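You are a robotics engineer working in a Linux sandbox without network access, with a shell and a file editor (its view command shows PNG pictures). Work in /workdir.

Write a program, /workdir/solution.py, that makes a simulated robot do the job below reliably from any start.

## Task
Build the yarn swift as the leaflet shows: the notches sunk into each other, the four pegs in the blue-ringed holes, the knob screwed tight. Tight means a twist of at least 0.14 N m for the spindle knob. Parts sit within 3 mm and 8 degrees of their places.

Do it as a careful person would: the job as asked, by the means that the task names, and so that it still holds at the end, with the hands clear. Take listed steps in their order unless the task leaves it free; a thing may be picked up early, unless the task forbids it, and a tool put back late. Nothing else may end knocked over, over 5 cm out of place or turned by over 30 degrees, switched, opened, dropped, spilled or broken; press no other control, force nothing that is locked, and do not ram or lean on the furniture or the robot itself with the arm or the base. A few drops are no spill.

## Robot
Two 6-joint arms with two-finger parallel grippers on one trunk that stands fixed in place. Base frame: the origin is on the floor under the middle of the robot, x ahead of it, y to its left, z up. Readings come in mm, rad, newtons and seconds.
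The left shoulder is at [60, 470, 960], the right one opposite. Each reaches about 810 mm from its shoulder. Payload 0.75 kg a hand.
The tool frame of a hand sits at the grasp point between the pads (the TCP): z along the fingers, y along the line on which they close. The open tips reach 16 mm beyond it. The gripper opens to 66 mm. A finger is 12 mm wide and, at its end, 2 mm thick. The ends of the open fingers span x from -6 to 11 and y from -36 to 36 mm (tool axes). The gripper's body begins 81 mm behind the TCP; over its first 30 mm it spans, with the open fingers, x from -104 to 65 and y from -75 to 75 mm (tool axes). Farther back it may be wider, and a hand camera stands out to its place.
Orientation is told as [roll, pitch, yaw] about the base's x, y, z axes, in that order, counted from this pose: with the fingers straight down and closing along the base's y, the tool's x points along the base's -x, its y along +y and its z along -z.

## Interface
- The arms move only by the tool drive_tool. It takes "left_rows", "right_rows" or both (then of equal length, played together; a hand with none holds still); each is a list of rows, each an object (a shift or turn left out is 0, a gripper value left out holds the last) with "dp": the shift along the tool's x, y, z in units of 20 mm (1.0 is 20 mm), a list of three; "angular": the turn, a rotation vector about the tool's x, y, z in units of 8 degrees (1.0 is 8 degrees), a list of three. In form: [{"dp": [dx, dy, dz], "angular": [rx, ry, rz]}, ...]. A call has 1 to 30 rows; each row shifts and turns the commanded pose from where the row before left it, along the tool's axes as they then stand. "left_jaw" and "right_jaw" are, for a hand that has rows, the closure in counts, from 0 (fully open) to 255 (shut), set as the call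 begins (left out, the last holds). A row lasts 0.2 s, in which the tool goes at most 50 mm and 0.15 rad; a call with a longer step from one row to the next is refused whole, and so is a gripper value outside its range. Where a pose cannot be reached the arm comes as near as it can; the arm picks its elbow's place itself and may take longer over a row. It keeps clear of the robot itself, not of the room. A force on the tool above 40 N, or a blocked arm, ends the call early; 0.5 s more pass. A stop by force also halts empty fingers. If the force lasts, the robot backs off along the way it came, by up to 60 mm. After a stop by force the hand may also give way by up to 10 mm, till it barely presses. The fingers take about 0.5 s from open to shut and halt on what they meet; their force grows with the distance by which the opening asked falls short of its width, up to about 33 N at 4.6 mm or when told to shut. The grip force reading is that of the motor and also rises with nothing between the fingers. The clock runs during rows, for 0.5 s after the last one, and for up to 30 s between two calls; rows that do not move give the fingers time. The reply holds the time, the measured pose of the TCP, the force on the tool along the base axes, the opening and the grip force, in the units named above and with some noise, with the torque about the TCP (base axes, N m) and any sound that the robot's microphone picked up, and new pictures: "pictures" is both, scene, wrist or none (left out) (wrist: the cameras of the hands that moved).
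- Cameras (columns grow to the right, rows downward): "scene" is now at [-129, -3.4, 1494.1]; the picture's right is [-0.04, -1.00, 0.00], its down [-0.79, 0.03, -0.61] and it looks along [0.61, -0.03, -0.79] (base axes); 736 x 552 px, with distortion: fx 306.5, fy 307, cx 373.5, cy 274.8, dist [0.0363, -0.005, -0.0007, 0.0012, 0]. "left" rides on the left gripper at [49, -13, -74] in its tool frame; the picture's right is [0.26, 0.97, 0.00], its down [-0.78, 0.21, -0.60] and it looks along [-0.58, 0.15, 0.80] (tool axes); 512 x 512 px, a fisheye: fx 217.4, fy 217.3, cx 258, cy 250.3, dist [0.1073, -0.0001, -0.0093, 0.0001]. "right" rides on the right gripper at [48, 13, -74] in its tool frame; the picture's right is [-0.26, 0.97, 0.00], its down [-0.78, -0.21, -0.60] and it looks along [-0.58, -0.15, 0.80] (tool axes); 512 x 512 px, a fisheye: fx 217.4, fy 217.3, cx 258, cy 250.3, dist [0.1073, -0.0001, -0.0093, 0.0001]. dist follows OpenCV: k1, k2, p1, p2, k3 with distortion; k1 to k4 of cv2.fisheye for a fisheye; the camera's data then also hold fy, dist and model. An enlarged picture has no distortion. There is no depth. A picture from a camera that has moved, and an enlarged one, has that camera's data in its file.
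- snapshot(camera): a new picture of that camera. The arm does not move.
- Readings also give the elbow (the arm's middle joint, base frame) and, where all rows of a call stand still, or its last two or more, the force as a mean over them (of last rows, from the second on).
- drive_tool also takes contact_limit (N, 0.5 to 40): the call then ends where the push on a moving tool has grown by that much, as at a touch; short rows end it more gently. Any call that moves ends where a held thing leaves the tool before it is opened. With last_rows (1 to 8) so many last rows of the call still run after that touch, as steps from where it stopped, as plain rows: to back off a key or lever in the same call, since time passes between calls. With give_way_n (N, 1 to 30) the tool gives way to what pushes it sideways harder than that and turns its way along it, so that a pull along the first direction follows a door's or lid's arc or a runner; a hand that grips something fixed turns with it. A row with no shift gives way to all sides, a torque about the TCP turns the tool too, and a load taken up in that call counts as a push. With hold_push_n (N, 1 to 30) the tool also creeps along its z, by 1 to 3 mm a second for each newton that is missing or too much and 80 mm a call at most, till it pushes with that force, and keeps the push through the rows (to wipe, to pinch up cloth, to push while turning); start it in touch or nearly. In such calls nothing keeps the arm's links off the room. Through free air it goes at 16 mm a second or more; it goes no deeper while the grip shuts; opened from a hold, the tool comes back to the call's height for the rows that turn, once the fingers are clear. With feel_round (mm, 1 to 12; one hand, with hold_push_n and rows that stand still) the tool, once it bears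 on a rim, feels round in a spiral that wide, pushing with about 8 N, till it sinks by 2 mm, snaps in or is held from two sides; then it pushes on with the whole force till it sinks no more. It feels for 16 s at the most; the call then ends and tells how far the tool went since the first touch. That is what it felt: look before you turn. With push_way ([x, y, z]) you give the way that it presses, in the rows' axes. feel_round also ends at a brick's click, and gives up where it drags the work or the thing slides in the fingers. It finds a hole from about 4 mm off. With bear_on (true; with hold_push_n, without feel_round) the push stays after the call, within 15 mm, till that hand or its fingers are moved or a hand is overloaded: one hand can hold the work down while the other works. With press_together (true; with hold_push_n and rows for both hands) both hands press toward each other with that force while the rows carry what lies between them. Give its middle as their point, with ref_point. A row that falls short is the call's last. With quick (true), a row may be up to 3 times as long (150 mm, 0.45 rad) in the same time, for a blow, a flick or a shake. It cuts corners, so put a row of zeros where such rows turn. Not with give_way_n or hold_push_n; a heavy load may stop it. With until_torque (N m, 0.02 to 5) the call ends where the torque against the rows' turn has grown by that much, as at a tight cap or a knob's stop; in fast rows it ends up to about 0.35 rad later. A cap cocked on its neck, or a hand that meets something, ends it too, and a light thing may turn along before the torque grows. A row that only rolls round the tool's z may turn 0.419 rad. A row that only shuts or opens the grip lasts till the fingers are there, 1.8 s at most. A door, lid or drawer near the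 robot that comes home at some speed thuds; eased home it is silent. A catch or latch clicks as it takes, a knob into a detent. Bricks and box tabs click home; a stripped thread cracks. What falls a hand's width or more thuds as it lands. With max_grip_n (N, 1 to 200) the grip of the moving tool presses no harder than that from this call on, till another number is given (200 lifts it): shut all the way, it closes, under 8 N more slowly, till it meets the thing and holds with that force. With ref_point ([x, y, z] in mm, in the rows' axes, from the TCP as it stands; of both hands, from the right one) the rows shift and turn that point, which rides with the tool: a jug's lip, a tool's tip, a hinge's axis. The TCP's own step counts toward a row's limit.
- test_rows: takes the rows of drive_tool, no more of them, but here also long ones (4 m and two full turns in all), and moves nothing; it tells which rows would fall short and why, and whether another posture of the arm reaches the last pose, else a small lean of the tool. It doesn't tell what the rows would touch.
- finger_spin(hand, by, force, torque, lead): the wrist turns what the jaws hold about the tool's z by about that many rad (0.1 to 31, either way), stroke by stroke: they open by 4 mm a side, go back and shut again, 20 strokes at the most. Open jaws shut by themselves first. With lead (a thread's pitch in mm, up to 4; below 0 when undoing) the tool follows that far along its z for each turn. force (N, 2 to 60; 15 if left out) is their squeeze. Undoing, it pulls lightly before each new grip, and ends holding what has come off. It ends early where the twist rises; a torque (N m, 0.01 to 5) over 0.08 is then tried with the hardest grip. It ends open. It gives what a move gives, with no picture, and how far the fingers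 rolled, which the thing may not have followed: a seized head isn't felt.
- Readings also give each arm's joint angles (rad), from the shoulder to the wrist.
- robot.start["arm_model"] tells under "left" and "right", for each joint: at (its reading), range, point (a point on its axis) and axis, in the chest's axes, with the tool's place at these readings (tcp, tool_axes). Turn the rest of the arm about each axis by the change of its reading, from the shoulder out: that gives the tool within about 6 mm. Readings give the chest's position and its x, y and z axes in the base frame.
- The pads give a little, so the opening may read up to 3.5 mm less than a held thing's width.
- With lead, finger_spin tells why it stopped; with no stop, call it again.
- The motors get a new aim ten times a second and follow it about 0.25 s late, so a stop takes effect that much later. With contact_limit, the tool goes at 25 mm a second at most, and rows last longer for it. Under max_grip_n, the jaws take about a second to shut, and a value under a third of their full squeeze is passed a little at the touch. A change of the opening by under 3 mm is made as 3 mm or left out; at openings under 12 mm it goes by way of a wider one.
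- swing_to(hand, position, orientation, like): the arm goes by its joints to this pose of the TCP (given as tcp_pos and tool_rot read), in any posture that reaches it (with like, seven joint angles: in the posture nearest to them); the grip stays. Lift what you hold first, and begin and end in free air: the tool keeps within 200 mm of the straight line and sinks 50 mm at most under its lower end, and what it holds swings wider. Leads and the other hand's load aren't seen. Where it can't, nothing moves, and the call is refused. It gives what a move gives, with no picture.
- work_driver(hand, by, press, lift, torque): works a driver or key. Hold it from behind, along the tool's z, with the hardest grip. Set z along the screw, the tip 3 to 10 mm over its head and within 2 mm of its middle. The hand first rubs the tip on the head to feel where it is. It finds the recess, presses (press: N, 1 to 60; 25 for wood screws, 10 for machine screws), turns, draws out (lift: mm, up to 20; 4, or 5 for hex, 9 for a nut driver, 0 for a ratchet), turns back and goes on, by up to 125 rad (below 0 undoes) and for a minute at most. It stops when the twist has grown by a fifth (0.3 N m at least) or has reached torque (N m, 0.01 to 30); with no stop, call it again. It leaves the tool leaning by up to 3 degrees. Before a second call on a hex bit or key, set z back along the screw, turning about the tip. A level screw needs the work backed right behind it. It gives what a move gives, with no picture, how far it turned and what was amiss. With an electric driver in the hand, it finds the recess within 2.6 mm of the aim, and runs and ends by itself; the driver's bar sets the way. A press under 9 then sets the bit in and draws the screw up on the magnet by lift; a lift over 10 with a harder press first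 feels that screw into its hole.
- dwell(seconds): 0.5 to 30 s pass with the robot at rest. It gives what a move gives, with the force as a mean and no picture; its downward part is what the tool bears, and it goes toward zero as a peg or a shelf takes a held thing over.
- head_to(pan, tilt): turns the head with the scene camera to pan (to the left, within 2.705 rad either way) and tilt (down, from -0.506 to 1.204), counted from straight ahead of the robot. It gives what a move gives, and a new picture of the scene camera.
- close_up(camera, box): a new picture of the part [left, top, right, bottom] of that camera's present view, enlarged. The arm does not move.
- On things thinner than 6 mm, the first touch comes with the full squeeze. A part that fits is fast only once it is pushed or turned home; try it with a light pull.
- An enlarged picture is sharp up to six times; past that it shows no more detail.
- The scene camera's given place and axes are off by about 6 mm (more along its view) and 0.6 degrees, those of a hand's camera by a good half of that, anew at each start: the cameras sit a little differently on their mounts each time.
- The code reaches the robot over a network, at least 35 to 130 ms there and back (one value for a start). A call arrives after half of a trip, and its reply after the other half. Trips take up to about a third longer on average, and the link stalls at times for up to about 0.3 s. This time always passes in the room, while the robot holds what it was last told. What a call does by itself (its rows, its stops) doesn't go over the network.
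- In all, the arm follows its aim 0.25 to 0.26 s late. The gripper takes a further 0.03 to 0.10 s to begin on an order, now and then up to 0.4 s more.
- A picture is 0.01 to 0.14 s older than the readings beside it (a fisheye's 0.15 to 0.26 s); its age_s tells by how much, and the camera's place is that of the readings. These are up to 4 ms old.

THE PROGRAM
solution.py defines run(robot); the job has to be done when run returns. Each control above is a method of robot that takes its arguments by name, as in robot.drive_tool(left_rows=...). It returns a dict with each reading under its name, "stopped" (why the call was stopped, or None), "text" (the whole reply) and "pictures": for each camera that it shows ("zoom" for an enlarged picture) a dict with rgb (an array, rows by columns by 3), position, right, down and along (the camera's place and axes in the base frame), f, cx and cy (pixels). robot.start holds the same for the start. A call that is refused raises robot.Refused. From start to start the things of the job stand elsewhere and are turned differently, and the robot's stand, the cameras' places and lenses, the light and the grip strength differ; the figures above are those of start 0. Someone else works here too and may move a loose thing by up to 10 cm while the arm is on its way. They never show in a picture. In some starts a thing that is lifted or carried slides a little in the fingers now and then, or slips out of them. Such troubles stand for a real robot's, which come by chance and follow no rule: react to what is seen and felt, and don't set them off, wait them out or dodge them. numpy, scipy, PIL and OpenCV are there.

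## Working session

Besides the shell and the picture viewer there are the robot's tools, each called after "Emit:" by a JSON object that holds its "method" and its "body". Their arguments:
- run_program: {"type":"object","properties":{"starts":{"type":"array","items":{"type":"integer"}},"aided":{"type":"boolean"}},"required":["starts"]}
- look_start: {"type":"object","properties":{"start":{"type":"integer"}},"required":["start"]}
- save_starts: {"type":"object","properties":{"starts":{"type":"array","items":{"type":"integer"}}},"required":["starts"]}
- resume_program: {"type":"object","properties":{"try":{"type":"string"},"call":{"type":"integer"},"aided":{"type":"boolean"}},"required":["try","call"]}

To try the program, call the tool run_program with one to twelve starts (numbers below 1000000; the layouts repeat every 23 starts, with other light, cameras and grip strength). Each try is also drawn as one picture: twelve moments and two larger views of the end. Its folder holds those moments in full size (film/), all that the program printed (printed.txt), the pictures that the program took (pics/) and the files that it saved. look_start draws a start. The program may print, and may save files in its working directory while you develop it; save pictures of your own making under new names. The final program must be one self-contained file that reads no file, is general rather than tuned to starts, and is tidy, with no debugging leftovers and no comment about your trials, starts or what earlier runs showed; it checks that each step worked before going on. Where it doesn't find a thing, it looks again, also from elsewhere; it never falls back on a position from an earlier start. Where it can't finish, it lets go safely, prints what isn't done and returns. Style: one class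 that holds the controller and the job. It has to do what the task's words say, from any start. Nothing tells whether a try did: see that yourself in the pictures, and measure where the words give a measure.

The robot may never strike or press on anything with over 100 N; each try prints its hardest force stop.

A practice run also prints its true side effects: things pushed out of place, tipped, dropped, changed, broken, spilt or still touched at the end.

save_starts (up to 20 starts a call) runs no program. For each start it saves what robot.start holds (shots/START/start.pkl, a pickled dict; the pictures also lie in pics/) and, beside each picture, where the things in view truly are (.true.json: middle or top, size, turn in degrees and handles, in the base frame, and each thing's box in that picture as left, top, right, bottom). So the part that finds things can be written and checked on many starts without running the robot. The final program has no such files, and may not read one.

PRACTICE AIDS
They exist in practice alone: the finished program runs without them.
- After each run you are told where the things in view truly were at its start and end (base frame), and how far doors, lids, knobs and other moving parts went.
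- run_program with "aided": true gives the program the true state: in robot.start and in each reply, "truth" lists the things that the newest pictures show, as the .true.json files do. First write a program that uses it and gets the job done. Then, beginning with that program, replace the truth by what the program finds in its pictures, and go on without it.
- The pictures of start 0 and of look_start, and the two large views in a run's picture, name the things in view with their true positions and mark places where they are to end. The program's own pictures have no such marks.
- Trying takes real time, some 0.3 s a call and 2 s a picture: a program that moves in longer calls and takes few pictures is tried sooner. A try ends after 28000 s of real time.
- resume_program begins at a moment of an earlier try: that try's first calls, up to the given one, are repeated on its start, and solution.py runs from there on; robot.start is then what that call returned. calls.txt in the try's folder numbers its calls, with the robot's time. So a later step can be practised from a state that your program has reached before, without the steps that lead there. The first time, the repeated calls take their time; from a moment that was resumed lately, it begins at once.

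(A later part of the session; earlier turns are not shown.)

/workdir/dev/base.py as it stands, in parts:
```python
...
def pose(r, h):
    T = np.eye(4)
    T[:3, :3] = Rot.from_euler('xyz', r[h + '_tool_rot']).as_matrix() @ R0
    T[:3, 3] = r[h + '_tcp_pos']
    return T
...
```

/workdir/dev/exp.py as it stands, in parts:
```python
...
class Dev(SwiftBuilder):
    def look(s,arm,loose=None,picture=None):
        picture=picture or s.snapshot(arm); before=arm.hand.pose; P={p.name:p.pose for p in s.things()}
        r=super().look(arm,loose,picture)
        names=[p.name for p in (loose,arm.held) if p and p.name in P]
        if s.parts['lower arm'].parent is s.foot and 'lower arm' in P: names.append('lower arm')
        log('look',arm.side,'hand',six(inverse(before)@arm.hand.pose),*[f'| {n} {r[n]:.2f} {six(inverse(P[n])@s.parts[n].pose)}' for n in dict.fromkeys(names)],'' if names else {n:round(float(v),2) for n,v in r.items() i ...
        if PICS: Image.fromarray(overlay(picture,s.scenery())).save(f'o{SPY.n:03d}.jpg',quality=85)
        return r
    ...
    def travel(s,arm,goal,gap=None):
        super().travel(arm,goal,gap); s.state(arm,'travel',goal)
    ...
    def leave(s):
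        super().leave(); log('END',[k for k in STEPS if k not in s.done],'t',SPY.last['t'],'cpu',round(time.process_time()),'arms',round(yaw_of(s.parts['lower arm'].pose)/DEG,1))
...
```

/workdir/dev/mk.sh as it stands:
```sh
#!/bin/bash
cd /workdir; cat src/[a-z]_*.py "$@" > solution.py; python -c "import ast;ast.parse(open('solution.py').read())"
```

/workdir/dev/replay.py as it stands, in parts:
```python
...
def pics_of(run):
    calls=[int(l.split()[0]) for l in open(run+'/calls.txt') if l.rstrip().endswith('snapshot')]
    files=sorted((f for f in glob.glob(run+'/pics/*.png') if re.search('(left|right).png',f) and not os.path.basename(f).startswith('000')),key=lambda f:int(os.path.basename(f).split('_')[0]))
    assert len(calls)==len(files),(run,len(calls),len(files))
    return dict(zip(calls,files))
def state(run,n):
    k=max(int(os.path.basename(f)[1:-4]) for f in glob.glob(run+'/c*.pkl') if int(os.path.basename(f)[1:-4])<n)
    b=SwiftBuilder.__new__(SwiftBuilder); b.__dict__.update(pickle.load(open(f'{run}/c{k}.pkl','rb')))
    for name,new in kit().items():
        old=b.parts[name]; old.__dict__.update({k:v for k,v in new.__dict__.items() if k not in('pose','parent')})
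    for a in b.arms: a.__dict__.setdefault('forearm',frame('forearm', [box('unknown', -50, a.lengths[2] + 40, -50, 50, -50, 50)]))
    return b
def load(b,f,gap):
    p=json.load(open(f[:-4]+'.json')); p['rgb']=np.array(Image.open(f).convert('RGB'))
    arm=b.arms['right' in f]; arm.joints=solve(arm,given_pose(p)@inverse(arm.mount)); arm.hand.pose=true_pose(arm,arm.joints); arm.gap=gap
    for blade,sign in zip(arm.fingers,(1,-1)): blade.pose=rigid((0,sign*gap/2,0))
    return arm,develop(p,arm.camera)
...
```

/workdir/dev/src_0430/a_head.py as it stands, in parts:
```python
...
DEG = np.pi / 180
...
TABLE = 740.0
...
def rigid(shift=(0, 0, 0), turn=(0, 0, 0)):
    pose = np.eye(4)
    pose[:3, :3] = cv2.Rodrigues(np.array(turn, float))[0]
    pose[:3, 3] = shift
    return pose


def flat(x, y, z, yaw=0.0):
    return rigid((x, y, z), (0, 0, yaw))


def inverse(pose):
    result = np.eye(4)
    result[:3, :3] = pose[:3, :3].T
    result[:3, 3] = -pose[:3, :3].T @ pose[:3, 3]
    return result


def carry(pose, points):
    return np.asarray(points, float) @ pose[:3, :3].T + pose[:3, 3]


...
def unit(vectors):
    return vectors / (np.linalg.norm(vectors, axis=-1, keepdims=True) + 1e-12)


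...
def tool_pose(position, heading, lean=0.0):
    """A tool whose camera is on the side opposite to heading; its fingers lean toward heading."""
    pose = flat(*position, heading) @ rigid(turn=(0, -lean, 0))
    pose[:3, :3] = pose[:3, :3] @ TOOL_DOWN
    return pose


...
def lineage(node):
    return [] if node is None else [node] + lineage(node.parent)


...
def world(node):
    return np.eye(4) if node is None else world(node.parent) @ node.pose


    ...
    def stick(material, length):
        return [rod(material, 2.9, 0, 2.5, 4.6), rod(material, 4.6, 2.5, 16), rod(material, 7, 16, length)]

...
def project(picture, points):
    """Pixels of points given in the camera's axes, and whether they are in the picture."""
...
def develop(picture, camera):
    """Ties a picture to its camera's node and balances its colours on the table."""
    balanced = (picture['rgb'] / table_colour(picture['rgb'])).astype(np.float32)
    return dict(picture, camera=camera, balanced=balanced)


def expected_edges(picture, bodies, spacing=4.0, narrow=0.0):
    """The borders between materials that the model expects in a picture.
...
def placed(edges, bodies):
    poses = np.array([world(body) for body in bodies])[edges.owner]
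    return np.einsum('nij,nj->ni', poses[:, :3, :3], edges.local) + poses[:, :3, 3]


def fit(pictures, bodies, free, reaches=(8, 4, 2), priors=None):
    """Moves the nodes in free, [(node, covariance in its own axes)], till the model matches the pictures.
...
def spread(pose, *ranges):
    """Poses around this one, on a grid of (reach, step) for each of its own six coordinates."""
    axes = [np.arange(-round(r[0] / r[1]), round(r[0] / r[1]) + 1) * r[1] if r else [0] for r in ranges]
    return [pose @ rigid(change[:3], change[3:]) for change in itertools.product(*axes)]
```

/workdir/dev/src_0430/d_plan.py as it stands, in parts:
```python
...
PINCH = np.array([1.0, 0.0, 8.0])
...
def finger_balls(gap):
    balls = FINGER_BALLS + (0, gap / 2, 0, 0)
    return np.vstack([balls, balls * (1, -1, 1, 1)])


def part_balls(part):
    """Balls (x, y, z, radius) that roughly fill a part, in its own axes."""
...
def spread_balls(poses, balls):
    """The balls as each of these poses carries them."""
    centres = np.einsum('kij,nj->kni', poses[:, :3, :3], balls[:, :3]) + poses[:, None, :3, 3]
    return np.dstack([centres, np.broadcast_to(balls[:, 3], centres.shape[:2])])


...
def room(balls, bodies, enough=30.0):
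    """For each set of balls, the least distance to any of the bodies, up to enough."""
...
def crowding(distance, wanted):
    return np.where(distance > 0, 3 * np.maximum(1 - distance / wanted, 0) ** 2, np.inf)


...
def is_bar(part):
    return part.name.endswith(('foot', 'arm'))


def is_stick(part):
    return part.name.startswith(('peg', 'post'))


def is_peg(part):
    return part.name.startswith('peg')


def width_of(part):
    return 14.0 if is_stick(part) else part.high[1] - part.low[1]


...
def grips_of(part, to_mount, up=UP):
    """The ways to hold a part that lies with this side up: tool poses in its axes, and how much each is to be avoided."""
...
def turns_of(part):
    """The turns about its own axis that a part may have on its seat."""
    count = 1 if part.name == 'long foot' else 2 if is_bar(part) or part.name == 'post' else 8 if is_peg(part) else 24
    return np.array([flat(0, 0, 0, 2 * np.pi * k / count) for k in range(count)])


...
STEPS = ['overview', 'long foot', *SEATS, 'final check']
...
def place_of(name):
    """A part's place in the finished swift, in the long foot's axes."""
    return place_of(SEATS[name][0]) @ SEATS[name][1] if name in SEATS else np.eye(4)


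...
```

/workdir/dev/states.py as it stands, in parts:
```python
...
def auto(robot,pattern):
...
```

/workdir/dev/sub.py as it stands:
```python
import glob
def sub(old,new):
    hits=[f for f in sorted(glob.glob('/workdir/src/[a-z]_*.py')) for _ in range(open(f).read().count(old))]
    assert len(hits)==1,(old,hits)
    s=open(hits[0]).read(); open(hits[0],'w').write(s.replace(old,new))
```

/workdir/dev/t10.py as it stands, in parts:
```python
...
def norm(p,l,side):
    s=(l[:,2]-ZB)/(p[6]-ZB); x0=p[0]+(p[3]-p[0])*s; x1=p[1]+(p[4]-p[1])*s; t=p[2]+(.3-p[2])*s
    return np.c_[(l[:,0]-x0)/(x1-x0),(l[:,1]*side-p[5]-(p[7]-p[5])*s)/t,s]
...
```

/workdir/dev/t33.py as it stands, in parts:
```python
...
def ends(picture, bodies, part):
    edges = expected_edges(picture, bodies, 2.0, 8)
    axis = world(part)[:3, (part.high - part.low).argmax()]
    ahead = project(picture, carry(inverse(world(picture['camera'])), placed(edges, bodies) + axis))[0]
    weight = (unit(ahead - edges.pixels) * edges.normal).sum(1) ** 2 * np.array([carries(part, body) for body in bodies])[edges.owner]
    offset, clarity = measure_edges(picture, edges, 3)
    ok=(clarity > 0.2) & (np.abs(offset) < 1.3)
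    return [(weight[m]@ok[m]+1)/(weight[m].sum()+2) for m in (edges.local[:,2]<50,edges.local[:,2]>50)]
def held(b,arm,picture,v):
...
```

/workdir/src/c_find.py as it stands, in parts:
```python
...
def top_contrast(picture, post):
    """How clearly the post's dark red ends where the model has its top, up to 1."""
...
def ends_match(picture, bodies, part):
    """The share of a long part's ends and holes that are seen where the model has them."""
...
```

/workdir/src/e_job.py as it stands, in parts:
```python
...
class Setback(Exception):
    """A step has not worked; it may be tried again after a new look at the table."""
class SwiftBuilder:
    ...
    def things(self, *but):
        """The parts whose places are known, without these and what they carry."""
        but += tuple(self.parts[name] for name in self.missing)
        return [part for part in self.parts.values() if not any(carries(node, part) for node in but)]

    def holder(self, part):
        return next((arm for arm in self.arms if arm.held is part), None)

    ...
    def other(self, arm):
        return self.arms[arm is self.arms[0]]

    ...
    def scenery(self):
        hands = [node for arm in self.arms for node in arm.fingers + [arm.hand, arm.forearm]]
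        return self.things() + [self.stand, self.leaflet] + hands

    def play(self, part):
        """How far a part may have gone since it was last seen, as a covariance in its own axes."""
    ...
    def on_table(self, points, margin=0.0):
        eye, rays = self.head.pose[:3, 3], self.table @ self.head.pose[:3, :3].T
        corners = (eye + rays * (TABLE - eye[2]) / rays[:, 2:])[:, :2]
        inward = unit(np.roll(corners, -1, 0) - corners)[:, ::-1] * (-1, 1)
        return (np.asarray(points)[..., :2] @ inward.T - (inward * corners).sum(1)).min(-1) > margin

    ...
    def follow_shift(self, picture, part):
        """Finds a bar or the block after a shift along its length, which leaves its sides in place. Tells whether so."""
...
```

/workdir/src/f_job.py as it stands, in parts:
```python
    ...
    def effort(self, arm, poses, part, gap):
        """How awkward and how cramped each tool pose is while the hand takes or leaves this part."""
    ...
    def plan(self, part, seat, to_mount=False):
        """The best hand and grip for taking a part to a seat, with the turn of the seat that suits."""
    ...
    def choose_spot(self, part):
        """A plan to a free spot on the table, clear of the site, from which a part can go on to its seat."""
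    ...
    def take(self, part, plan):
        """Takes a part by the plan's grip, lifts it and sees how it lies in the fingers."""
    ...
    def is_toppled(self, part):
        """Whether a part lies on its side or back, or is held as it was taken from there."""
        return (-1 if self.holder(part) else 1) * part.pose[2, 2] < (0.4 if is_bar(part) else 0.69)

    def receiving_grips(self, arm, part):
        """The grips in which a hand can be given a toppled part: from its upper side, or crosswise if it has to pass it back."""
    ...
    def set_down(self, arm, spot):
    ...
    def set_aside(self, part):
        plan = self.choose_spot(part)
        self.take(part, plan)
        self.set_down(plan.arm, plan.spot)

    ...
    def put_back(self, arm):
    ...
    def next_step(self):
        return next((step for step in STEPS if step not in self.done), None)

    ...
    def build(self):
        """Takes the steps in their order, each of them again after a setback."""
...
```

```bash
cd /workdir/dev; cat > t35.py <<'E'
from replay import *
exec(open('t33.py').read().split('def held')[0])
R=[]
for run,n0,name,lean,grip,seq in pickle.load(open(f'/tmp/seq{sys.argv[1]}.pkl','rb')):
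    hold=inverse(grip)
    for k,s in enumerate(seq[:7]):
        b,arm,pic=pickle.loads(s); pic=develop(pic,arm.camera); part=arm.held; bodies=b.scenery(); rows=[]
        starts = [(hold, 2, 0)] + [(hold @ flat(0, 0, -sunk), 4, 1) for sunk in range(-6, 15, 2)]
        starts += [(swung @ rigid(-PINCH) @ hold, 3, 2) for swung in spread(rigid(PINCH), 0, 0, 0, 0, (0.15, 0.05), 0)]
        for part.pose,reach,kind in starts:
            c,f=fit([pic],bodies,[(part,b.play(part))],(reach,2))[0][part.name]
            u=unit(np.cross((0,1,0),hold[:3,2])); d=part.pose[:3,3]-hold[:3,3]
            rows.append((kind,d@u,-d@hold[:3,2],c,f/max(c,10),*ends(pic,bodies,part),0 if is_peg(part) else top_contrast(pic,part)))
        R.append((run,n0,name,k,np.array(rows)))
pickle.dump(R,open(f'/tmp/cand{sys.argv[1]}.pkl','wb'))
E
(python t35.py 0 > /tmp/a.txt 2>&1 &) ; python t35.py 1; sleep 30; cat /tmp/a.txt; python - <<'E'
import pickle,numpy as np
np.set_printoptions(precision=2,suppress=True,linewidth=200)
R=sum((pickle.load(open(f'/tmp/cand{h}.pkl','rb')) for h in (0,1)),[])
for r in R:
    if r[0].endswith('153') and r[1]==376 and r[3]==0 or r[0].endswith('178') and r[1]==381 and r[3] in(3,4): print(r[:4]); print(r[4])
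E
```

```text
('060_start153', 376, 'peg 3', 0)
[[  0.     0.83  -0.26 100.     0.66   0.73   0.41   0.  ]
 [  1.    -0.13  -5.88  98.     0.5    0.46   0.08   0.  ]
 [  1.    -0.71  -3.17  96.     0.6    0.48   0.15   0.  ]
 [  1.    -0.35  -1.37  98.     0.64   0.71   0.4    0.  ]
 [  1.     0.56  -0.49  97.     0.7    0.71   0.41   0.  ]
 [  1.     0.27   0.3   99.     0.6    0.23   0.31   0.  ]
 [  1.     0.1    3.58 102.     0.53   0.21   0.44   0.  ]
 [  1.     0.25   5.87 102.     0.56   0.45   0.25   0.  ]
 [  1.     0.71   6.94  99.     0.58   0.4    0.31   0.  ]
 [  1.    -1.03  10.13  98.     0.47   0.3    0.2    0.  ]
 [  1.    -0.09  12.64  94.     0.54   0.46   0.18   0.  ]
 [  1.    -0.29  13.7   95.     0.59   0.75   0.75   0.  ]
 [  2.     8.06  -0.53  97.     0.46   0.32   0.34   0.  ]
 [  2.     4.88  -0.77  98.     0.53   0.49   0.33   0.  ]
 [  2.     2.17   0.16  97.     0.65   0.67   0.41   0.  ]
 [  2.     0.4   -0.52  96.     0.67   0.69   0.42   0.  ]
 [  2.    -1.94  -0.94 106.     0.62   0.18   0.45   0.  ]
 [  2.    -4.87  -1.58 101.     0.61   0.26   0.52   0.  ]
 [  2.    -7.38  -1.79 103.     0.53   0.16   0.31   0.  ]]
('076_start178', 381, 'post', 3)
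[[ 0.    0.31 -0.22 71.    0.87  0.63  0.73  0.83]
 [ 1.    0.07 -5.19 70.    0.83  0.79  0.5   0.01]
 [ 1.    0.71 -3.37 69.    0.74  0.62  0.4   0.3 ]
 [ 1.    1.57 -0.96 69.    0.88  0.58  0.36  0.81]
 [ 1.    0.31 -0.24 71.    0.87  0.59  0.73  0.83]
 [ 1.    0.8   1.54 74.    0.86  0.81  0.35  0.6 ]
 [ 1.    1.01  3.2  76.    0.78  0.42  0.35  0.3 ]
 [ 1.    1.73  4.44 73.    0.71  0.4   0.42  0.32]
 [ 1.    1.15  6.92 75.    0.61  0.07  0.56  0.05]
 [ 1.    0.98  9.57 70.    0.64  0.19  0.72  0.03]
 [ 1.    0.97 11.82 64.    0.72  0.22  0.54 -0.06]
 [ 1.    0.72 13.   59.    0.68  0.22  0.49 -0.14]
 [ 2.    6.53  0.8  73.    0.6   0.45  0.26  0.87]
 [ 2.    4.71 -0.23 73.    0.84  0.83  0.84  0.86]
 [ 2.    2.44 -0.37 70.    0.87  0.7   0.79  0.85]
 [ 2.    0.3  -0.24 71.    0.87  0.63  0.73  0.83]
 [ 2.   -1.56 -0.32 73.    0.89  0.53  0.78  0.81]
 [ 2.   -3.65 -0.84 72.    0.62  0.41  0.74  0.81]
 [ 2.   -7.18 -0.32 75.    0.51  0.08  0.23  0.84]]
('076_start178', 381, 'post', 4)
[[ 0.    0.45  0.08 69.    0.78  0.31  0.57  0.78]
 [ 1.   -0.05 -6.15 68.    0.71  0.4   0.41 -0.14]
 [ 1.    0.05 -4.24 68.    0.71  0.45  0.35  0.06]
 [ 1.    0.7  -0.7  69.    0.7   0.36  0.78  0.83]
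 [ 1.    0.28 -0.02 69.    0.78  0.29  0.57  0.79]
 [ 1.    0.38  1.46 70.    0.76  0.46  0.35  0.47]
 [ 1.    0.26  3.9  75.    0.77  0.81  0.27  0.26]
 [ 1.    0.49  5.16 74.    0.76  0.72  0.43  0.25]
 [ 1.    1.51  7.33 76.    0.71  0.36  0.28  0.19]
 [ 1.    0.87  9.36 65.    0.65  0.22  0.21  0.16]
 [ 1.    0.7  11.51 61.    0.67  0.22  0.36  0.04]
 [ 1.    0.47 14.54 60.    0.68  0.37  0.21 -0.22]
 [ 2.    7.03 -1.33 57.    0.61  0.32  0.24  0.81]
 [ 2.    5.36  0.1  68.    0.53  0.21  0.53  0.78]
 [ 2.    2.42 -0.47 70.    0.71  0.26  0.79  0.79]
 [ 2.    0.35 -0.01 69.    0.78  0.32  0.73  0.79]
 [ 2.   -2.44 -0.4  73.    0.81  0.82  0.78  0.76]
 [ 2.   -4.12 -1.09 72.    0.81  0.82  0.75  0.81]
 [ 2.   -6.07 -1.84 74.    0.62  0.51  0.74  0.8 ]]
```

```bash
cd /workdir/dev; python - <<'E'
import pickle,numpy as np,itertools
np.set_printoptions(precision=2,suppress=True,linewidth=200)
R=sum((pickle.load(open(f'/tmp/cand{h}.pkl','rb')) for h in (0,1)),[])
T={('178',381,3):(0.2,0),('178',381,4):(-3.2,0),('178',381,5):(-3.2,0),('178',381,6):(-6.5,0),('155',393,3):(-5,0),('158',376,1):(0,6.5),('167',381,1):(0,4)}
out=[]
for a,h,bonus,sw,cap,su in itertools.product((0,0.1,0.2,0.3,0.5),(0,0.1),(0,0.02,0.04),(0.01,0.02,0.03),(3,9),(0,0.005)):
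    e=[];t=[]
    for run,n0,name,k,r in R:
        key=(run[-3:],n0,k)
        if k>1 and key not in T: continue
        s=r[:,4]+a*r[:,5]+h*r[:,6]*(name!='post')+0.4*r[:,7]+bonus*(r[:,0]==0)-sw*np.minimum(abs(r[:,1]),cap)-su*abs(r[:,2])
        j=s.argmax()
        if key in T: t.append(np.hypot(r[j,1]-T[key][0],(r[j,2]-T[key][1])/3))
        else: e.append(np.hypot(r[j,1],r[j,2]/3))
    e=np.array(e); out.append((np.sqrt((e**2).mean())+0.1*np.mean(t),e.max(),(e>2).sum(),a,h,bonus,sw,cap,su,np.array(t)))
out.sort(key=lambda o:o[0])
for o in out[:12]: print(np.array(o[:9]),o[9])
print()
for o in out:
    if o[3]==0 and o[4]==0 and o[8]==0 and o[7]==3: print(np.array(o[:9]),o[9])
E
```

```text
[0.86 2.61 1.   0.2  0.   0.04 0.03 3.   0.01] [0.35 0.13 0.77 3.09 1.12 0.26 0.32]
[0.87 2.61 1.   0.2  0.   0.04 0.03 3.   0.  ] [0.35 0.13 0.77 3.09 1.12 0.26 0.32]
[0.88 2.61 2.   0.2  0.1  0.04 0.03 3.   0.01] [0.35 0.13 0.77 3.09 1.12 0.26 0.32]
[0.88 1.84 0.   0.1  0.   0.04 0.03 3.   0.01] [1.21 0.13 3.65 3.09 1.12 0.26 0.32]
[0.88 1.84 0.   0.   0.   0.04 0.02 3.   0.  ] [1.21 0.13 3.65 3.09 1.12 0.26 0.32]
[0.89 2.61 2.   0.2  0.   0.04 0.02 9.   0.01] [0.35 0.13 0.77 3.09 1.12 0.26 0.32]
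[0.89 2.61 2.   0.2  0.   0.04 0.02 9.   0.  ] [0.35 0.13 0.77 3.09 1.12 0.26 0.32]
[0.89 2.61 2.   0.3  0.   0.04 0.03 3.   0.01] [0.35 0.13 0.77 3.09 1.12 0.26 0.32]
[0.89 2.61 2.   0.3  0.   0.04 0.03 9.   0.01] [0.35 0.13 0.77 3.09 1.12 0.26 0.32]
[0.89 2.61 2.   0.2  0.1  0.04 0.03 3.   0.  ] [0.35 0.13 0.77 3.09 1.12 0.26 0.32]
[0.89 1.84 0.   0.1  0.   0.04 0.03 3.   0.  ] [1.21 0.13 3.65 3.09 1.12 0.26 0.32]
[0.89 2.61 2.   0.3  0.   0.04 0.03 3.   0.  ] [0.35 0.13 0.77 3.09 1.12 0.26 0.32]

[0.88 1.84 0.   0.   0.   0.04 0.02 3.   0.  ] [1.21 0.13 3.65 3.09 1.12 0.26 0.32]
[0.9  1.84 0.   0.   0.   0.02 0.03 3.   0.  ] [1.21 0.13 3.65 3.09 1.12 0.26 0.32]
[0.91 1.84 0.   0.   0.   0.   0.03 3.   0.  ] [1.21 0.13 3.48 3.14 1.12 0.26 0.32]
[0.91 1.84 0.   0.   0.   0.02 0.02 3.   0.  ] [1.21 0.13 3.65 3.09 1.12 0.26 0.32]
[0.93 2.34 1.   0.   0.   0.04 0.01 3.   0.  ] [1.21 0.13 3.65 3.09 1.12 0.26 0.32]
[0.94 1.84 0.   0.   0.   0.04 0.03 3.   0.  ] [1.21 0.13 3.65 3.09 5.91 0.26 0.32]
[0.95 2.61 1.   0.   0.   0.   0.02 3.   0.  ] [1.21 0.13 3.48 3.14 1.12 0.26 0.32]
[0.96 2.61 3.   0.   0.   0.   0.01 3.   0.  ] [1.21 0.13 0.99 3.14 1.12 0.26 0.32]
[0.99 2.61 3.   0.   0.   0.02 0.01 3.   0.  ] [1.21 0.13 3.65 3.09 1.12 0.26 0.32]
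```

```bash
cd /workdir/dev; python - <<'E'
import pickle,numpy as np
np.set_printoptions(precision=2,suppress=True,linewidth=200)
R=sum((pickle.load(open(f'/tmp/cand{h}.pkl','rb')) for h in (0,1)),[])
for r in R:
    if r[0].endswith('178') and r[1]==381 and r[3]==6: print(r[:4]); print(r[4][[0,4,5,6,7,16,17,18]])
E
```

```text
('076_start178', 381, 'post', 6)
[[ 0.   -0.6   0.51 68.    0.79  0.22  0.42  0.74]
 [ 1.   -1.17  0.43 69.    0.81  0.25  0.46  0.73]
 [ 1.   -1.26  2.08 72.    0.88  0.46  0.73  0.43]
 [ 1.   -0.36  3.98 75.    0.84  0.44  0.35  0.3 ]
 [ 1.   -0.35  5.41 72.    0.78  0.2   0.71  0.16]
 [ 2.   -3.12  0.26 73.    0.85  0.46  0.46  0.71]
 [ 2.   -5.19 -0.46 74.    0.84  0.47  0.75  0.71]
 [ 2.   -7.53 -1.31 77.    0.91  0.93  0.72  0.69]]
```

```bash
cd /workdir/dev; cat > e3.py <<'E'
from sub import sub
sub('''    edges, lengthwise = expected_edges(picture, bodies, 2.0, 8.0), world(part)[:3, (part.high - part.low).argmax()]
    ahead = project(picture, carry(inverse(world(picture['camera'])), placed(edges, bodies) + lengthwise))[0]
''','''    edges = expected_edges(picture, bodies, narrow=8)
    ahead = project(picture, carry(inverse(world(picture['camera'])), placed(edges, bodies) + world(part)[:3, 0]))[0]
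''')
sub("(arm.hold, 2, 0.06)","(arm.hold, 2, 0.04)")
sub("            merit += ends_match(picture, self.scenery(), part) + (0 if is_peg(part) else top_contrast(picture, part) / 2)\n","            merit += 0 if is_peg(part) else 0.4 * top_contrast(picture, part)\n")
sub("(16 if is_stick(part) else 6)","(20 if is_stick(part) else 6)")
E
python e3.py; cd ..; dev/mk.sh dev/exp.py; cd dev; cat > t36.py <<'E'
from replay import *
import time
rng=np.random.default_rng(int(sys.argv[1]))
runs=sorted(glob.glob('/workdir/runs/076_*'))[int(sys.argv[1])::2]
for run in runs:
    P=pics_of(run); txt=open(run+'/out.txt').read(); out=[]
    for m in re.finditer(r'\[(\d+)\] STEP (short foot|lower arm|upper arm|peg 2|post) .*\n.*TAKE .*\n(?:.*travel.*gap (\S+)\n)+\[(\d+)\] look',txt):
        b=state(run,int(m[1])+1); arm,pic=load(b,P[int(m[4])],float(m[3])); part=lineage(b.parts[m[2]])[-1]
        b.look(arm,part,pic); true=part.pose; m0=ends_match(pic,b.scenery(),part); d=rng.choice([-1,1])*rng.uniform(12,100)
        part.pose=true@flat(d,rng.normal()*2,0); sh=b.look(arm,part,pic)[part.name]; m1=ends_match(pic,b.scenery(),part); t=time.time(); r=b.follow_shift(pic,part)
        out.append(f'{part.name[:5]} {m0:.2f} d{d:.0f} s{sh:.2f} {m1:.2f} {int(r)} e{np.linalg.norm((part.pose-true)[:3,3]):.0f} {time.time()-t:.0f}s')
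    print(run[-3:],' | '.join(out),flush=True)
E
(python t36.py 0 > /tmp/a.txt 2>&1 &) ; python t36.py 1 > /tmp/b.txt 2>&1; sleep 25; cat /tmp/a.txt /tmp/b.txt
```

```text
175 short 0.86 d36 s0.75 0.03 1 e0 2s | lower 0.80 d13 s0.54 0.09 1 e0 2s | upper 0.97 d65 s0.45 0.01 1 e0 1s | block 0.93 d60 s0.42 0.05 1 e0 1s | block 0.95 d-12 s0.81 0.08 1 e0 1s
177 short 0.97 d15 s0.85 0.05 1 e0 2s | lower 0.86 d88 s0.56 0.07 1 e0 1s | upper 0.98 d-38 s0.64 0.26 1 e0 2s | block 0.95 d-23 s0.32 0.06 1 e0 1s | block 0.95 d-69 s0.54 0.04 1 e0 1s
179 lower 0.89 d100 s0.42 0.04 1 e0 1s | upper 0.97 d-72 s0.68 0.15 1 e0 1s | block 0.95 d46 s0.48 0.03 1 e0 1s | block 0.96 d75 s0.33 0.04 1 e0 1s
181 short 0.89 d-55 s0.80 0.04 1 e0 2s | lower 0.91 d-94 s0.26 0.01 1 e0 2s | upper 0.98 d40 s0.51 0.04 1 e0 1s
183 short 0.95 d42 s0.74 0.03 1 e0 2s | lower 0.02 d-32 s0.00 0.02 0 e32 2s | lower 0.94 d19 s0.56 0.10 1 e0 2s | lower 0.88 d-33 s0.56 0.16 1 e0 2s | upper 0.98 d17 s0.58 0.09 1 e0 1s | block 0.94 d52 s0.42 0.02 1 e0 1s | block 0.94 d-32 s0.67 0.08 1 e0 1s
176 short 0.97 d-96 s0.79 0.04 1 e0 2s | lower 0.91 d95 s0.43 0.06 1 e0 1s | upper 0.92 d85 s0.48 0.01 1 e0 1s | block 0.95 d-60 s0.27 0.03 1 e0 1s | block 0.89 d59 s0.50 0.07 1 e0 1s
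178 short 0.97 d81 s0.65 0.03 1 e0 2s | lower 0.85 d-24 s0.51 0.03 1 e0 3s | upper 0.93 d-30 s0.62 0.17 1 e0 2s | block 0.92 d-37 s0.49 0.57 0 e42 0s | block 0.90 d98 s0.40 0.50 0 e98 0s | post 0.95 d-60 s0.14 0.06 0 e60 0s
180 short 0.94 d26 s0.86 0.07 1 e0 2s | lower 0.93 d-67 s0.40 0.20 1 e0 2s | upper 0.97 d-66 s0.62 0.10 1 e0 2s | block 0.98 d-59 s0.37 0.10 1 e0 1s | block 0.92 d-17 s0.76 0.06 1 e0 1s
182 short 0.97 d64 s0.74 0.05 1 e0 2s | lower 0.94 d86 s0.45 0.04 1 e0 2s | upper 0.98 d78 s0.54 0.14 1 e0 2s | block 0.90 d84 s0.57 0.12 1 e0 1s | block 0.97 d29 s0.66 0.11 1 e0 2s
```

```bash
cd /workdir/dev; python - <<'E'
from sub import sub
sub("ends_match(picture, self.scenery(), part) > 0.4:","ends_match(picture, self.scenery(), part) > 0.6:")
sub("min(share, match) > 0.65","min(share, match) > 0.7")
E
cat states.py x13.py
```

```text
import glob,re
def auto(robot,pattern):
    t=robot.start['t']; best=[]
    for f in glob.glob(f'/workdir/runs/{pattern}/calls.txt'):
        d=os.path.dirname(f)
        for l in open(f):
            w=l.split()
            if w and w[0].isdigit() and os.path.exists(f'{d}/c{w[0]}.pkl') and abs(float(w[1])-t)<2.5:
                s=pickle.load(open(f'{d}/c{w[0]}.pkl','rb'))
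                best.append((abs(float(w[1])-t)*0.01+sum(np.abs(a.joints-solve(a,read_pose(robot.start,a.side))).sum() for a in s['arms']),os.path.basename(d),int(w[0])))
    return resume(robot,*min(best)[1:])
def run(robot):
    auto(robot,'0[34][58]*').build()
```

```bash
cd /workdir; cat > dev/x13.py <<'E'
def run(robot):
    b=auto(robot,'076*')
    if b.next_step()=='upper arm': b.done|=set(STEPS[6:])
    b.build()
E
dev/mk.sh dev/exp.py dev/states.py dev/x13.py
```

```text
(no output)
```

Emit:
{"method": "resume_program", "body": {"try": "076_start178", "call": 437}}

```text
start 178: the program crashed; ended at 907 s after 58 calls; force stops 0; side effects: sw guide is still touched; picture: runs/077_start178/film.png
truly, at the start (base frame, mm): long swift foot middle [383.0, -294.0, 785.0], turned -109.0 degrees; short swift foot middle [380.0, 34.0, 750.0], turned -90.0 degrees; tall spacer middle [301.0, -48.0, 755.0], turned -78.0 degrees; lower swift arm middle [473.0, 449.0, 749.0], turned -148.0 degrees; upper swift arm middle [504.0, 289.0, 749.0], turned -4.0 degrees; nylon washer middle [568.0, -153.0, 745.0], turned 179.0 degrees; skein peg middle [522.0, -240.0, 802.0], turned -84.0 degrees; skein peg middle [527.0, -283.0, 802.0], turned -84.0 degrees; skein peg middle [532.0, -326.0, 802.0], turned -84.0 degrees; skein peg middle [537.0, -368.0, 802.0], turned -84.0 degrees; yarn guide post middle [542.0, -411.0, 810.0], turned -84.0 degrees; spindle knob middle [411.0, -532.0, 751.0], turned -43.0 degrees; peg block middle [532.0, -326.0, 752.0], turned -84.0 degrees
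truly, at the end (base frame, mm): long swift foot middle [350.0, -36.0, 785.0], turned -94.0 degrees; short swift foot middle [353.0, 3.0, 750.0], turned -3.0 degrees; tall spacer middle [353.0, 4.0, 775.0], turned -173.0 degrees; lower swift arm middle [353.0, 4.0, 799.0], turned -48.0 degrees; upper swift arm middle [353.0, 4.0, 799.0], turned 41.0 degrees; nylon washer middle [353.0, 4.0, 813.0], turned 170.0 degrees; skein peg middle [280.0, 85.0, 847.0], turned 40.0 degrees; skein peg middle [426.0, -78.0, 847.0], turned -49.0 degrees; skein peg middle [270.0, -67.0, 847.0], turned 128.0 degrees; skein peg middle [436.0, 77.0, 847.0], turned 43.0 degrees; yarn guide post middle [339.0, 9.0, 1020.0], turned -90.0 degrees; spindle knob middle [353.0, 4.0, 830.0], turned 33.0 degrees; swift leaflet middle [725.0, 20.0, 873.0], turned -86.0 degrees
post: there is no free way for the left hand
post: there is no free way for the left hand
post: there is no free way for the left hand
post: there is no free way for the left hand
post: there is no free way for the left hand
post: there is no free way for the left hand
post: there is no free way for the left hand
The left hand is not clear: there is no free way for the left hand
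Traceback (most recent call last):
  File "solution.py", line 2216, in run
    b.build()
    ~~~~~~~^^
  File "solution.py", line 2055, in build
    self.leave()
    ~~~~~~~~~~^^
  File "solution.py", line 2167, in leave
    super().leave(); log('END',[k for k in STEPS if k not in s.done],'t',SPY.last['t'],'cpu',round(time.process_time()),'arms',round(yaw_of(s.parts['lower arm'].pose)/DEG,1))
    ~~~~~~~~~~~~~^^
  File "solution.py", line 2064, in leave
    self.set_aside(arm.held)
    ~~~~~~~~~~~~~~^^^^^^^^^^
  File "solution.py", line 1741, in set_aside
    self.set_down(plan.arm, plan.spot)
                  ^^^^^^^^
AttributeError: 'types.SimpleNamespace' object has no attribute 'arm'
```

Emit:
{"method": "resume_program", "body": {"try": "076_start181", "call": 170}}

```text
start 181: the program ran to its end; ended at 663 s after 184 calls; force stops 0; side effects: none; picture: runs/078_start181/film.png
truly, at the start (base frame, mm): long swift foot middle [505.0, 103.0, 785.0], turned 12.0 degrees; short swift foot middle [624.0, 224.0, 750.0], turned 0.0 degrees; tall spacer middle [488.0, -429.0, 755.0], turned 134.0 degrees; lower swift arm middle [552.0, 418.0, 749.0], turned -5.0 degrees; upper swift arm middle [581.0, 314.0, 749.0], turned 2.0 degrees; nylon washer middle [370.0, -89.0, 745.0], turned 142.0 degrees; skein peg middle [636.0, -172.0, 802.0], turned -101.0 degrees; skein peg middle [628.0, -214.0, 802.0], turned -101.0 degrees; skein peg middle [620.0, -256.0, 802.0], turned -101.0 degrees; skein peg middle [611.0, -298.0, 802.0], turned -101.0 degrees; yarn guide post middle [603.0, -340.0, 810.0], turned -101.0 degrees; spindle knob middle [469.0, -290.0, 751.0], turned 91.0 degrees
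truly, at the end (base frame, mm): long swift foot middle [440.0, -43.0, 785.0], turned -29.0 degrees; short swift foot middle [405.0, -23.0, 750.0], turned -119.0 degrees; lower swift arm middle [406.0, -24.0, 799.0], turned -163.0 degrees; upper swift arm middle [406.0, -24.0, 799.0], turned -73.0 degrees; nylon washer middle [379.0, -245.0, 745.0], turned 143.0 degrees; skein peg middle [510.0, 9.0, 847.0], turned -71.0 degrees; skein peg middle [300.0, -56.0, 847.0], turned 106.0 degrees; skein peg middle [438.0, -130.0, 847.0], turned -75.0 degrees; skein peg middle [374.0, 81.0, 847.0], turned 5.0 degrees; yarn guide post middle [564.0, -111.0, 806.0], turned -28.0 degrees; spindle knob middle [469.0, -290.0, 751.0], turned 91.0 degrees
upper arm: the upper arm has been moved
The swift is built.
```

```bash
cd /workdir; head -50 runs/077_start178/out.txt | cut -c1-170; ls runs/077_start178/*.pkl
```

```text
[437] STEP post t 827.4
[437] TAKE post right cost 0.4 at [-2 0 24] z [1.00 -0.00 -0.00] cpu 1
[439] travel [-0.1 -0.3 -1.2 0.0 0.1 -0.4] F [2 1 2] gap 38.4
[440] look right hand [0.2 -0.2 -0.5 0.0 0.1 -0.0] | post 1.00 [0.0 0.4 0.0 0.1 0.0 0.0] | lower arm 0.00 [0.0 0.0 0.0 0.0 0.0 0.0] 
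[441]   move [-0.0 -0.7 0.5 0.0 0.1 -0.3] F [-2 -1 2] gap 38.4
[442] look right hand [0.1 -0.0 -0.1 0.1 0.0 -0.0] | post 1.00 [0.0 -0.1 -0.7 -0.1 0.0 -0.0] | lower arm 0.00 [0.0 0.0 0.0 0.0 0.0 0.0] 
[443]   move [0.6 -1.3 0.5 -0.5 0.3 -0.1] F [-2 -6 6] gap 38.1
[444]   move [1.0 1.1 0.7 0.3 -0.0 0.2] F [2 2 -2] gap 38.4
[445]   move [0.8 1.3 0.7 0.3 -0.1 0.1] F [2 2 4] gap 38.1
[446]   move [0.8 1.2 0.7 0.4 -0.2 0.1] F [2 4 5] gap 38.1
[447]   gap  F [-0 1 -0] gap 12.4
[447] WAY [-0.1 -2.0 1.0]
[448]   move [-1.2 0.3 -0.6 -0.2 -0.1 0.3] F [2 4 -2] gap 12.4
[449] look right hand [0.0 0.0 0.1 0.0 0.0 -0.0] | post 1.00 [-0.6 -0.3 0.1 -1.0 0.8 -0.0] | lower arm 0.00 [0.0 0.0 0.0 0.0 0.0 0.0] 
[451] travel [0.5 -1.4 -2.7 -0.5 -0.2 -0.2] F [-3 -2 -1] gap 12.4
[453] travel [0.7 -0.5 -3.5 0.4 0.2 0.1] F [-2 3 -1] gap 37.5
[454]   move [-0.3 0.3 -1.5 0.1 0.2 -0.2] F [-2 3 0] gap 37.5
[455]   gap  F [0 2 0] gap 12.4
[456]   gap  F [-4 -3 -1] gap 36.6
[457]   move [0.4 1.0 0.1 -0.1 -0.1 0.3] F [3 3 1] gap 36.6
[459] travel [-0.3 1.9 1.1 -0.0 -0.3 0.0] F [2 -2 0] gap 36.6
[459] LOWERED 0 calls
[459] SETBACK Setback('there is no free way for the left hand') 
[459] RECOVER
[465]   locate long foot None [0.99 236.00] [-0.4 -0.8 -0.0 -0.0 0.0 0.0] at [355 -0 740]
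[465]   locate lower arm long foot [0.97 543.00] [0.2 -0.1 0.0 -0.1 -0.2 0.1] at [355 -0 790]
[465] TURNS [-0.4 -0.8 -0.0 -0.0 0.0 0.0] -134.4
[465] SURVEY missing set() cpu 4
[465] STEP post t 886.6
[465] LOWERED 0 calls
[465] SETBACK Setback('there is no free way for the left hand') 
[465] RECOVER
[471]   locate long foot None [0.98 237.00] [0.0 0.0 -0.0 -0.0 0.0 -0.0] at [357 1 740]
[471]   locate lower arm long foot [0.98 546.00] [0.3 -0.1 0.0 -0.1 -0.1 -0.0] at [357 1 790]
[471] TURNS [0.0 0.0 -0.0 -0.0 0.0 -0.0] -134.5
[471] SURVEY missing set() cpu 5
[471] STEP post t 890.6
[471] LOWERED 0 calls
[471] SETBACK Setback('there is no free way for the left hand') 
[471] RECOVER
[477]   locate long foot None [0.98 230.00] [0.0 0.0 -0.0 -0.0 0.0 -0.0] at [357 1 740]
[477]   locate lower arm long foot [0.98 550.00] [0.3 -0.1 0.0 -0.1 -0.1 -0.0] at [357 1 790]
[477] TURNS [0.0 0.0 -0.0 -0.0 0.0 -0.0] -134.5
[477] SURVEY missing set() cpu 6
[477] STEP post t 894.6
[477] LOWERED 0 calls
[477] SETBACK Setback('there is no free way for the left hand') 
[477] RECOVER
[483]   locate long foot None [0.98 228.00] [0.0 0.0 -0.0 -0.0 0.0 -0.0] at [357 1 740]
[483]   locate lower arm long foot [0.98 553.00] [0.3 -0.1 0.0 -0.0 -0.1 0.0] at [356 1 790]
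runs/077_start178/c437.pkl
runs/077_start178/c459.pkl
runs/077_start178/c465.pkl
runs/077_start178/c471.pkl
runs/077_start178/c477.pkl
runs/077_start178/c483.pkl
runs/077_start178/c489.pkl
runs/077_start178/c495.pkl
```

View /workdir/runs/077_start178/film.png

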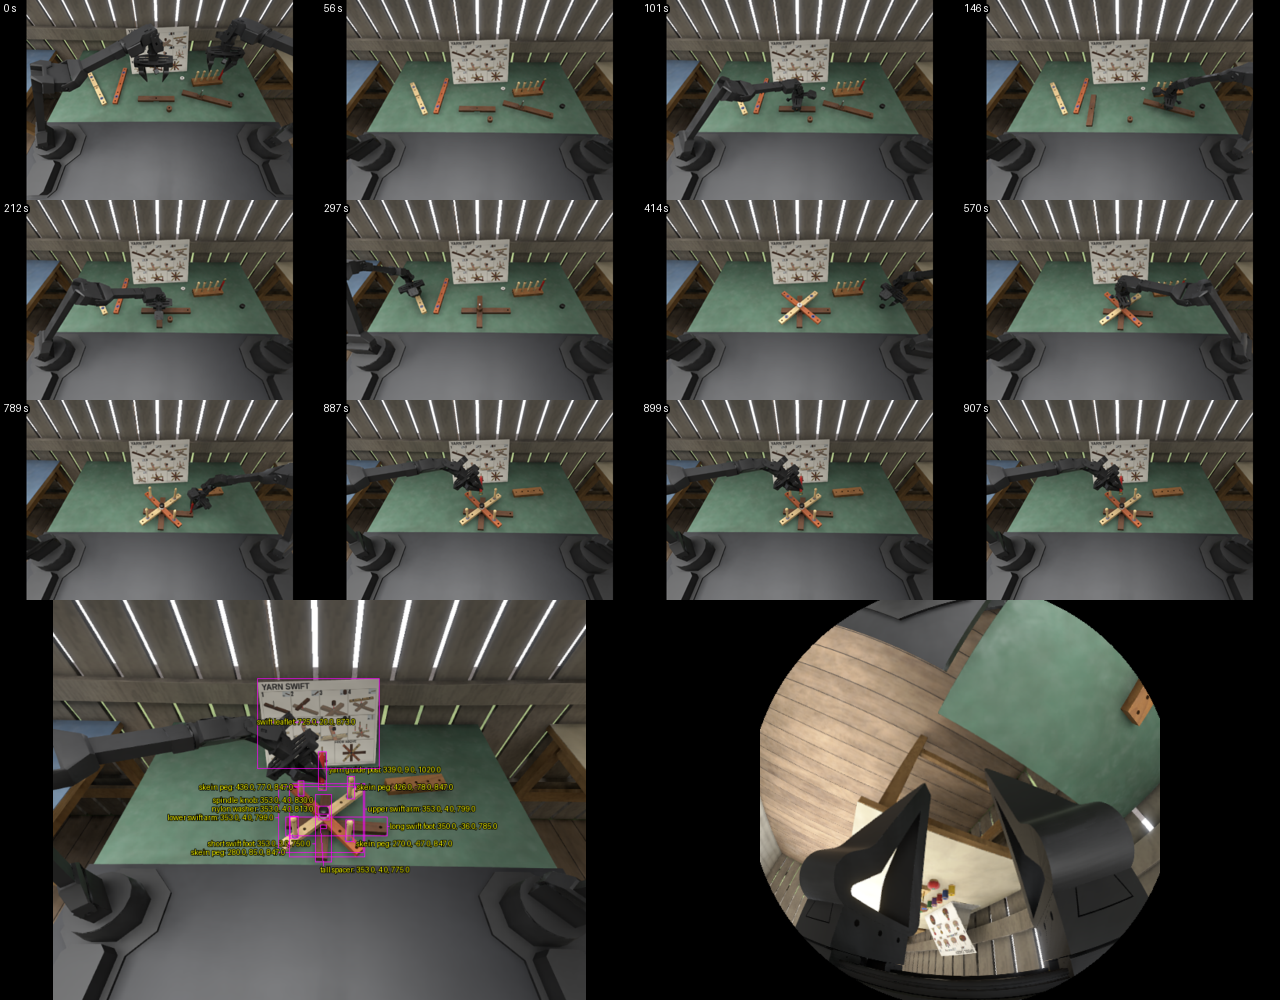

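```bash
cd /workdir/dev; cat > t30.py <<'E'
from replay import *
b=state('/workdir/runs/077_start178',460); p=b.parts['post']; arm=b.holder(p)
print('pose22',p.pose[2,2],'toppled',b.is_toppled(p),'pinch',carry(inverse(p.pose),PINCH))
g,c=b.receiving_grips(arm,p); print(len(g),c.min())
print(b.choose_spot(p).cost)
E
python t30.py; grep -n "np.isfinite(plan.cost)" ../src/*.py
```

```text
pose22 0.0036319064153351034 toppled True pinch [-0.   -1.08 86.36]
128 0.0
inf
../src/f_job.py:157:        if not np.isfinite(plan.cost):
../src/f_job.py:276:            if holder and np.isfinite(plan.cost) and not has_failed_twice and not (part.name == 'knob' and off_axis(part)):
../src/f_job.py:278:            if is_stick(part) and self.is_toppled(part) and (holder or not np.isfinite(plan.cost)):
```

```bash
cd /workdir/dev; cat > e4.py <<'E'
from sub import sub
sub('''    def receiving_grips(self, arm, part):
        """The grips in which a hand can be given a toppled part: from its upper side, or crosswise if it has to pass it back."""
        grips, cost = grips_of(part, False)
        if is_bar(part):
            return grips, cost
        poses = (self.foot.pose @ place_of(part.name) @ turns_of(part) @ grips[:, None]).reshape(-1, 4, 4)
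        cost += self.effort(arm, poses, part, width_of(part) + 6).reshape(len(grips), -1).min(1)
        if cost.min() < 12:
            return grips, cost
        grips, cost = grips_of(part, False, np.array([-1.0, 0, 0]))
        return np.concatenate([flat(0, 0, 0, k * np.pi / 2) @ grips for k in range(4)]), np.tile(cost, 4)

''','')
sub('''    def easiest_grip(self, part, to_mount=False):''','''    def upright_grips(self, arm, stick):
        """The grips on a peg or the post from above, and what each costs this hand at the seat."""
        grips, cost = grips_of(stick, False)
        poses = (self.foot.pose @ place_of(stick.name) @ turns_of(stick) @ grips[:, None]).reshape(-1, 4, 4)
        return grips, cost + self.effort(arm, poses, stick, width_of(stick) + 6).reshape(len(grips), -1).min(1)

    def end_cost(self, arm, stick, grips):
        """A hand that passes a stick on should hold its foot, or its head if the other hand has to pass it back."""
        height = 24 if self.upright_grips(self.other(arm), stick)[1].min() < 12 else 86
        return np.abs(grips[:, 2, :3] @ PINCH + grips[:, 2, 3] - height) / 8

    def receiving_grips(self, arm, part):
        """The grips in which a hand can be given a toppled part: from its upper side, or a stick crosswise."""
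        if not is_stick(part):
            return grips_of(part, False)
        upright, cost = self.upright_grips(arm, part)
        crosswise = grips_of(part, False, np.array([-1.0, 0, 0]))[0]
        crosswise = np.concatenate([flat(0, 0, 0, quarters * np.pi / 2) @ crosswise for quarters in range(4)])
        return np.concatenate([upright, crosswise]), np.r_[cost, 15 + self.end_cost(arm, part, crosswise)]

    def easiest_grip(self, part, to_mount=False):''')
sub('''        return grips[np.isfinite(cost)], cost[np.isfinite(cost)]
''','''        if is_stick(part) and self.is_toppled(part) and not to_mount:
            cost += self.end_cost(arm, part, grips)
        return grips[np.isfinite(cost)], cost[np.isfinite(cost)]
''')
sub("else (24, 86)","else (24, 55, 86)")
sub("        for attempt in range(6):\n            plan, holder","        for attempt in range(7):\n            plan, holder")
sub('''        plan = self.choose_spot(part)
        self.take(part, plan)
''','''        plan = self.choose_spot(part)
        if not np.isfinite(plan.cost):
            raise Setback(f'the {part.name} cannot be set aside')
        self.take(part, plan)
''')
sub('''    def clear_site(self, margin=0.0, but=None):''','''    def lay_down(self, arm):
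        """Lays the held part, just as it lies in the fingers, on the freest place of the table within reach."""
        load = np.vstack([spread_balls(arm.held.pose[None], part_balls(arm.held))[0], finger_balls(arm.gap)])
        poses = np.array([tool_pose((x, y, TABLE + load[:, 2:].sum(1).max()), heading * DEG)
                          for x in range(290, 560, 30) for y in range(-540, 541, 30) for heading in (-90, 0, 90)])
        balls = spread_balls(poses, load)
        cost = self.effort(arm, poses, arm.held, arm.gap + 13) + crowding(room(balls, self.things(arm.hand)), 30)
        self.set_down(arm, poses[(cost + 50 * ~self.on_table(balls, 60).all(1)).argmin()] @ arm.held.pose)

    def clear_site(self, margin=0.0, but=None):''')
sub('''                if arm.held and (attempt + is_stick(arm.held)) % 2:
                    self.put_back(arm)
                elif arm.held:
                    self.set_aside(arm.held)
''','''                if arm.held and attempt:
                    self.lay_down(arm)
                elif arm.held:
                    self.put_back(arm)
''')
sub('''            plan = self.plan(self.foot, self.site)
            self.take(self.foot, plan)
            self.set_down(plan.arm, self.site)
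''','''            self.take(self.foot, self.plan(self.foot, self.site))
            self.set_down(self.holder(self.foot), self.site)
''')
E
python e4.py; cd ..; cat > dev/x13.py <<'E'
def run(robot):
    b=auto(robot,'07[67]*')
    b.leave() if SPY.n==465 else b.build()
E
dev/mk.sh dev/exp.py dev/states.py dev/x13.py; grep -n "plan\.\(arm\|spot\|grip\|turn\)" src/*.py
```

```text
src/f_job.py:181:        arm, grip, width = plan.arm, plan.grip, span_of(part, plan.grip)
src/f_job.py:210:        arm, parent = plan.arm, part.parent
src/f_job.py:213:        self.hold(arm, part, plan.grip, (parent, part.pose))
src/f_job.py:276:        self.set_down(plan.arm, plan.spot)
src/f_job.py:332:            self.hold(plan.arm, part, plan.grip, (parent, seat))
src/f_job.py:333:            plan.arm.hold = part.pose = part.pose @ flat(0, 0, 0, yaw_of(inverse(world(part)) @ world(parent) @ seat))
src/f_job.py:335:                self.twist(plan.arm, world(parent) @ moved(seat, -3 * UP))
src/f_job.py:336:        return plan.arm
src/f_job.py:524:            arm, place = plan.arm, world(post)
```

Emit:
{"method": "resume_program", "body": {"try": "076_start178", "call": 437}}

```text
start 178: the program ran to its end; ended at 1084 s after 118 calls; force stops 1, the hardest at 40 N; side effects: none; picture: runs/079_start178/film.png
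truly, at the start (base frame, mm): long swift foot middle [383.0, -294.0, 785.0], turned -109.0 degrees; short swift foot middle [380.0, 34.0, 750.0], turned -90.0 degrees; tall spacer middle [301.0, -48.0, 755.0], turned -78.0 degrees; lower swift arm middle [473.0, 449.0, 749.0], turned -148.0 degrees; upper swift arm middle [504.0, 289.0, 749.0], turned -4.0 degrees; nylon washer middle [568.0, -153.0, 745.0], turned 179.0 degrees; skein peg middle [522.0, -240.0, 802.0], turned -84.0 degrees; skein peg middle [527.0, -283.0, 802.0], turned -84.0 degrees; skein peg middle [532.0, -326.0, 802.0], turned -84.0 degrees; skein peg middle [537.0, -368.0, 802.0], turned -84.0 degrees; yarn guide post middle [542.0, -411.0, 810.0], turned -84.0 degrees; spindle knob middle [411.0, -532.0, 751.0], turned -43.0 degrees; peg block middle [532.0, -326.0, 752.0], turned -84.0 degrees
truly, at the end (base frame, mm): long swift foot middle [350.0, -36.0, 785.0], turned -94.0 degrees; short swift foot middle [353.0, 3.0, 750.0], turned -3.0 degrees; tall spacer middle [353.0, 4.0, 775.0], turned -173.0 degrees; lower swift arm middle [353.0, 4.0, 799.0], turned -48.0 degrees; upper swift arm middle [353.0, 4.0, 799.0], turned 41.0 degrees; nylon washer middle [353.0, 4.0, 813.0], turned 170.0 degrees; skein peg middle [280.0, 85.0, 847.0], turned 40.0 degrees; skein peg middle [426.0, -78.0, 847.0], turned -49.0 degrees; skein peg middle [270.0, -67.0, 847.0], turned 128.0 degrees; skein peg middle [436.0, 77.0, 847.0], turned 43.0 degrees; yarn guide post middle [279.0, -121.0, 747.0], turned 180.0 degrees; spindle knob middle [353.0, 4.0, 830.0], turned 33.0 degrees
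post: the fingers missed the post
post: the fingers missed the post
post: the fingers missed the post
post: the fingers missed the post
post: the fingers missed the post
post: the fingers missed the post
post: the fingers missed the post
The right hand is not clear: there is no free way for the right hand
The right hand is not clear: the post is not where it was
Not done: post, final check
```

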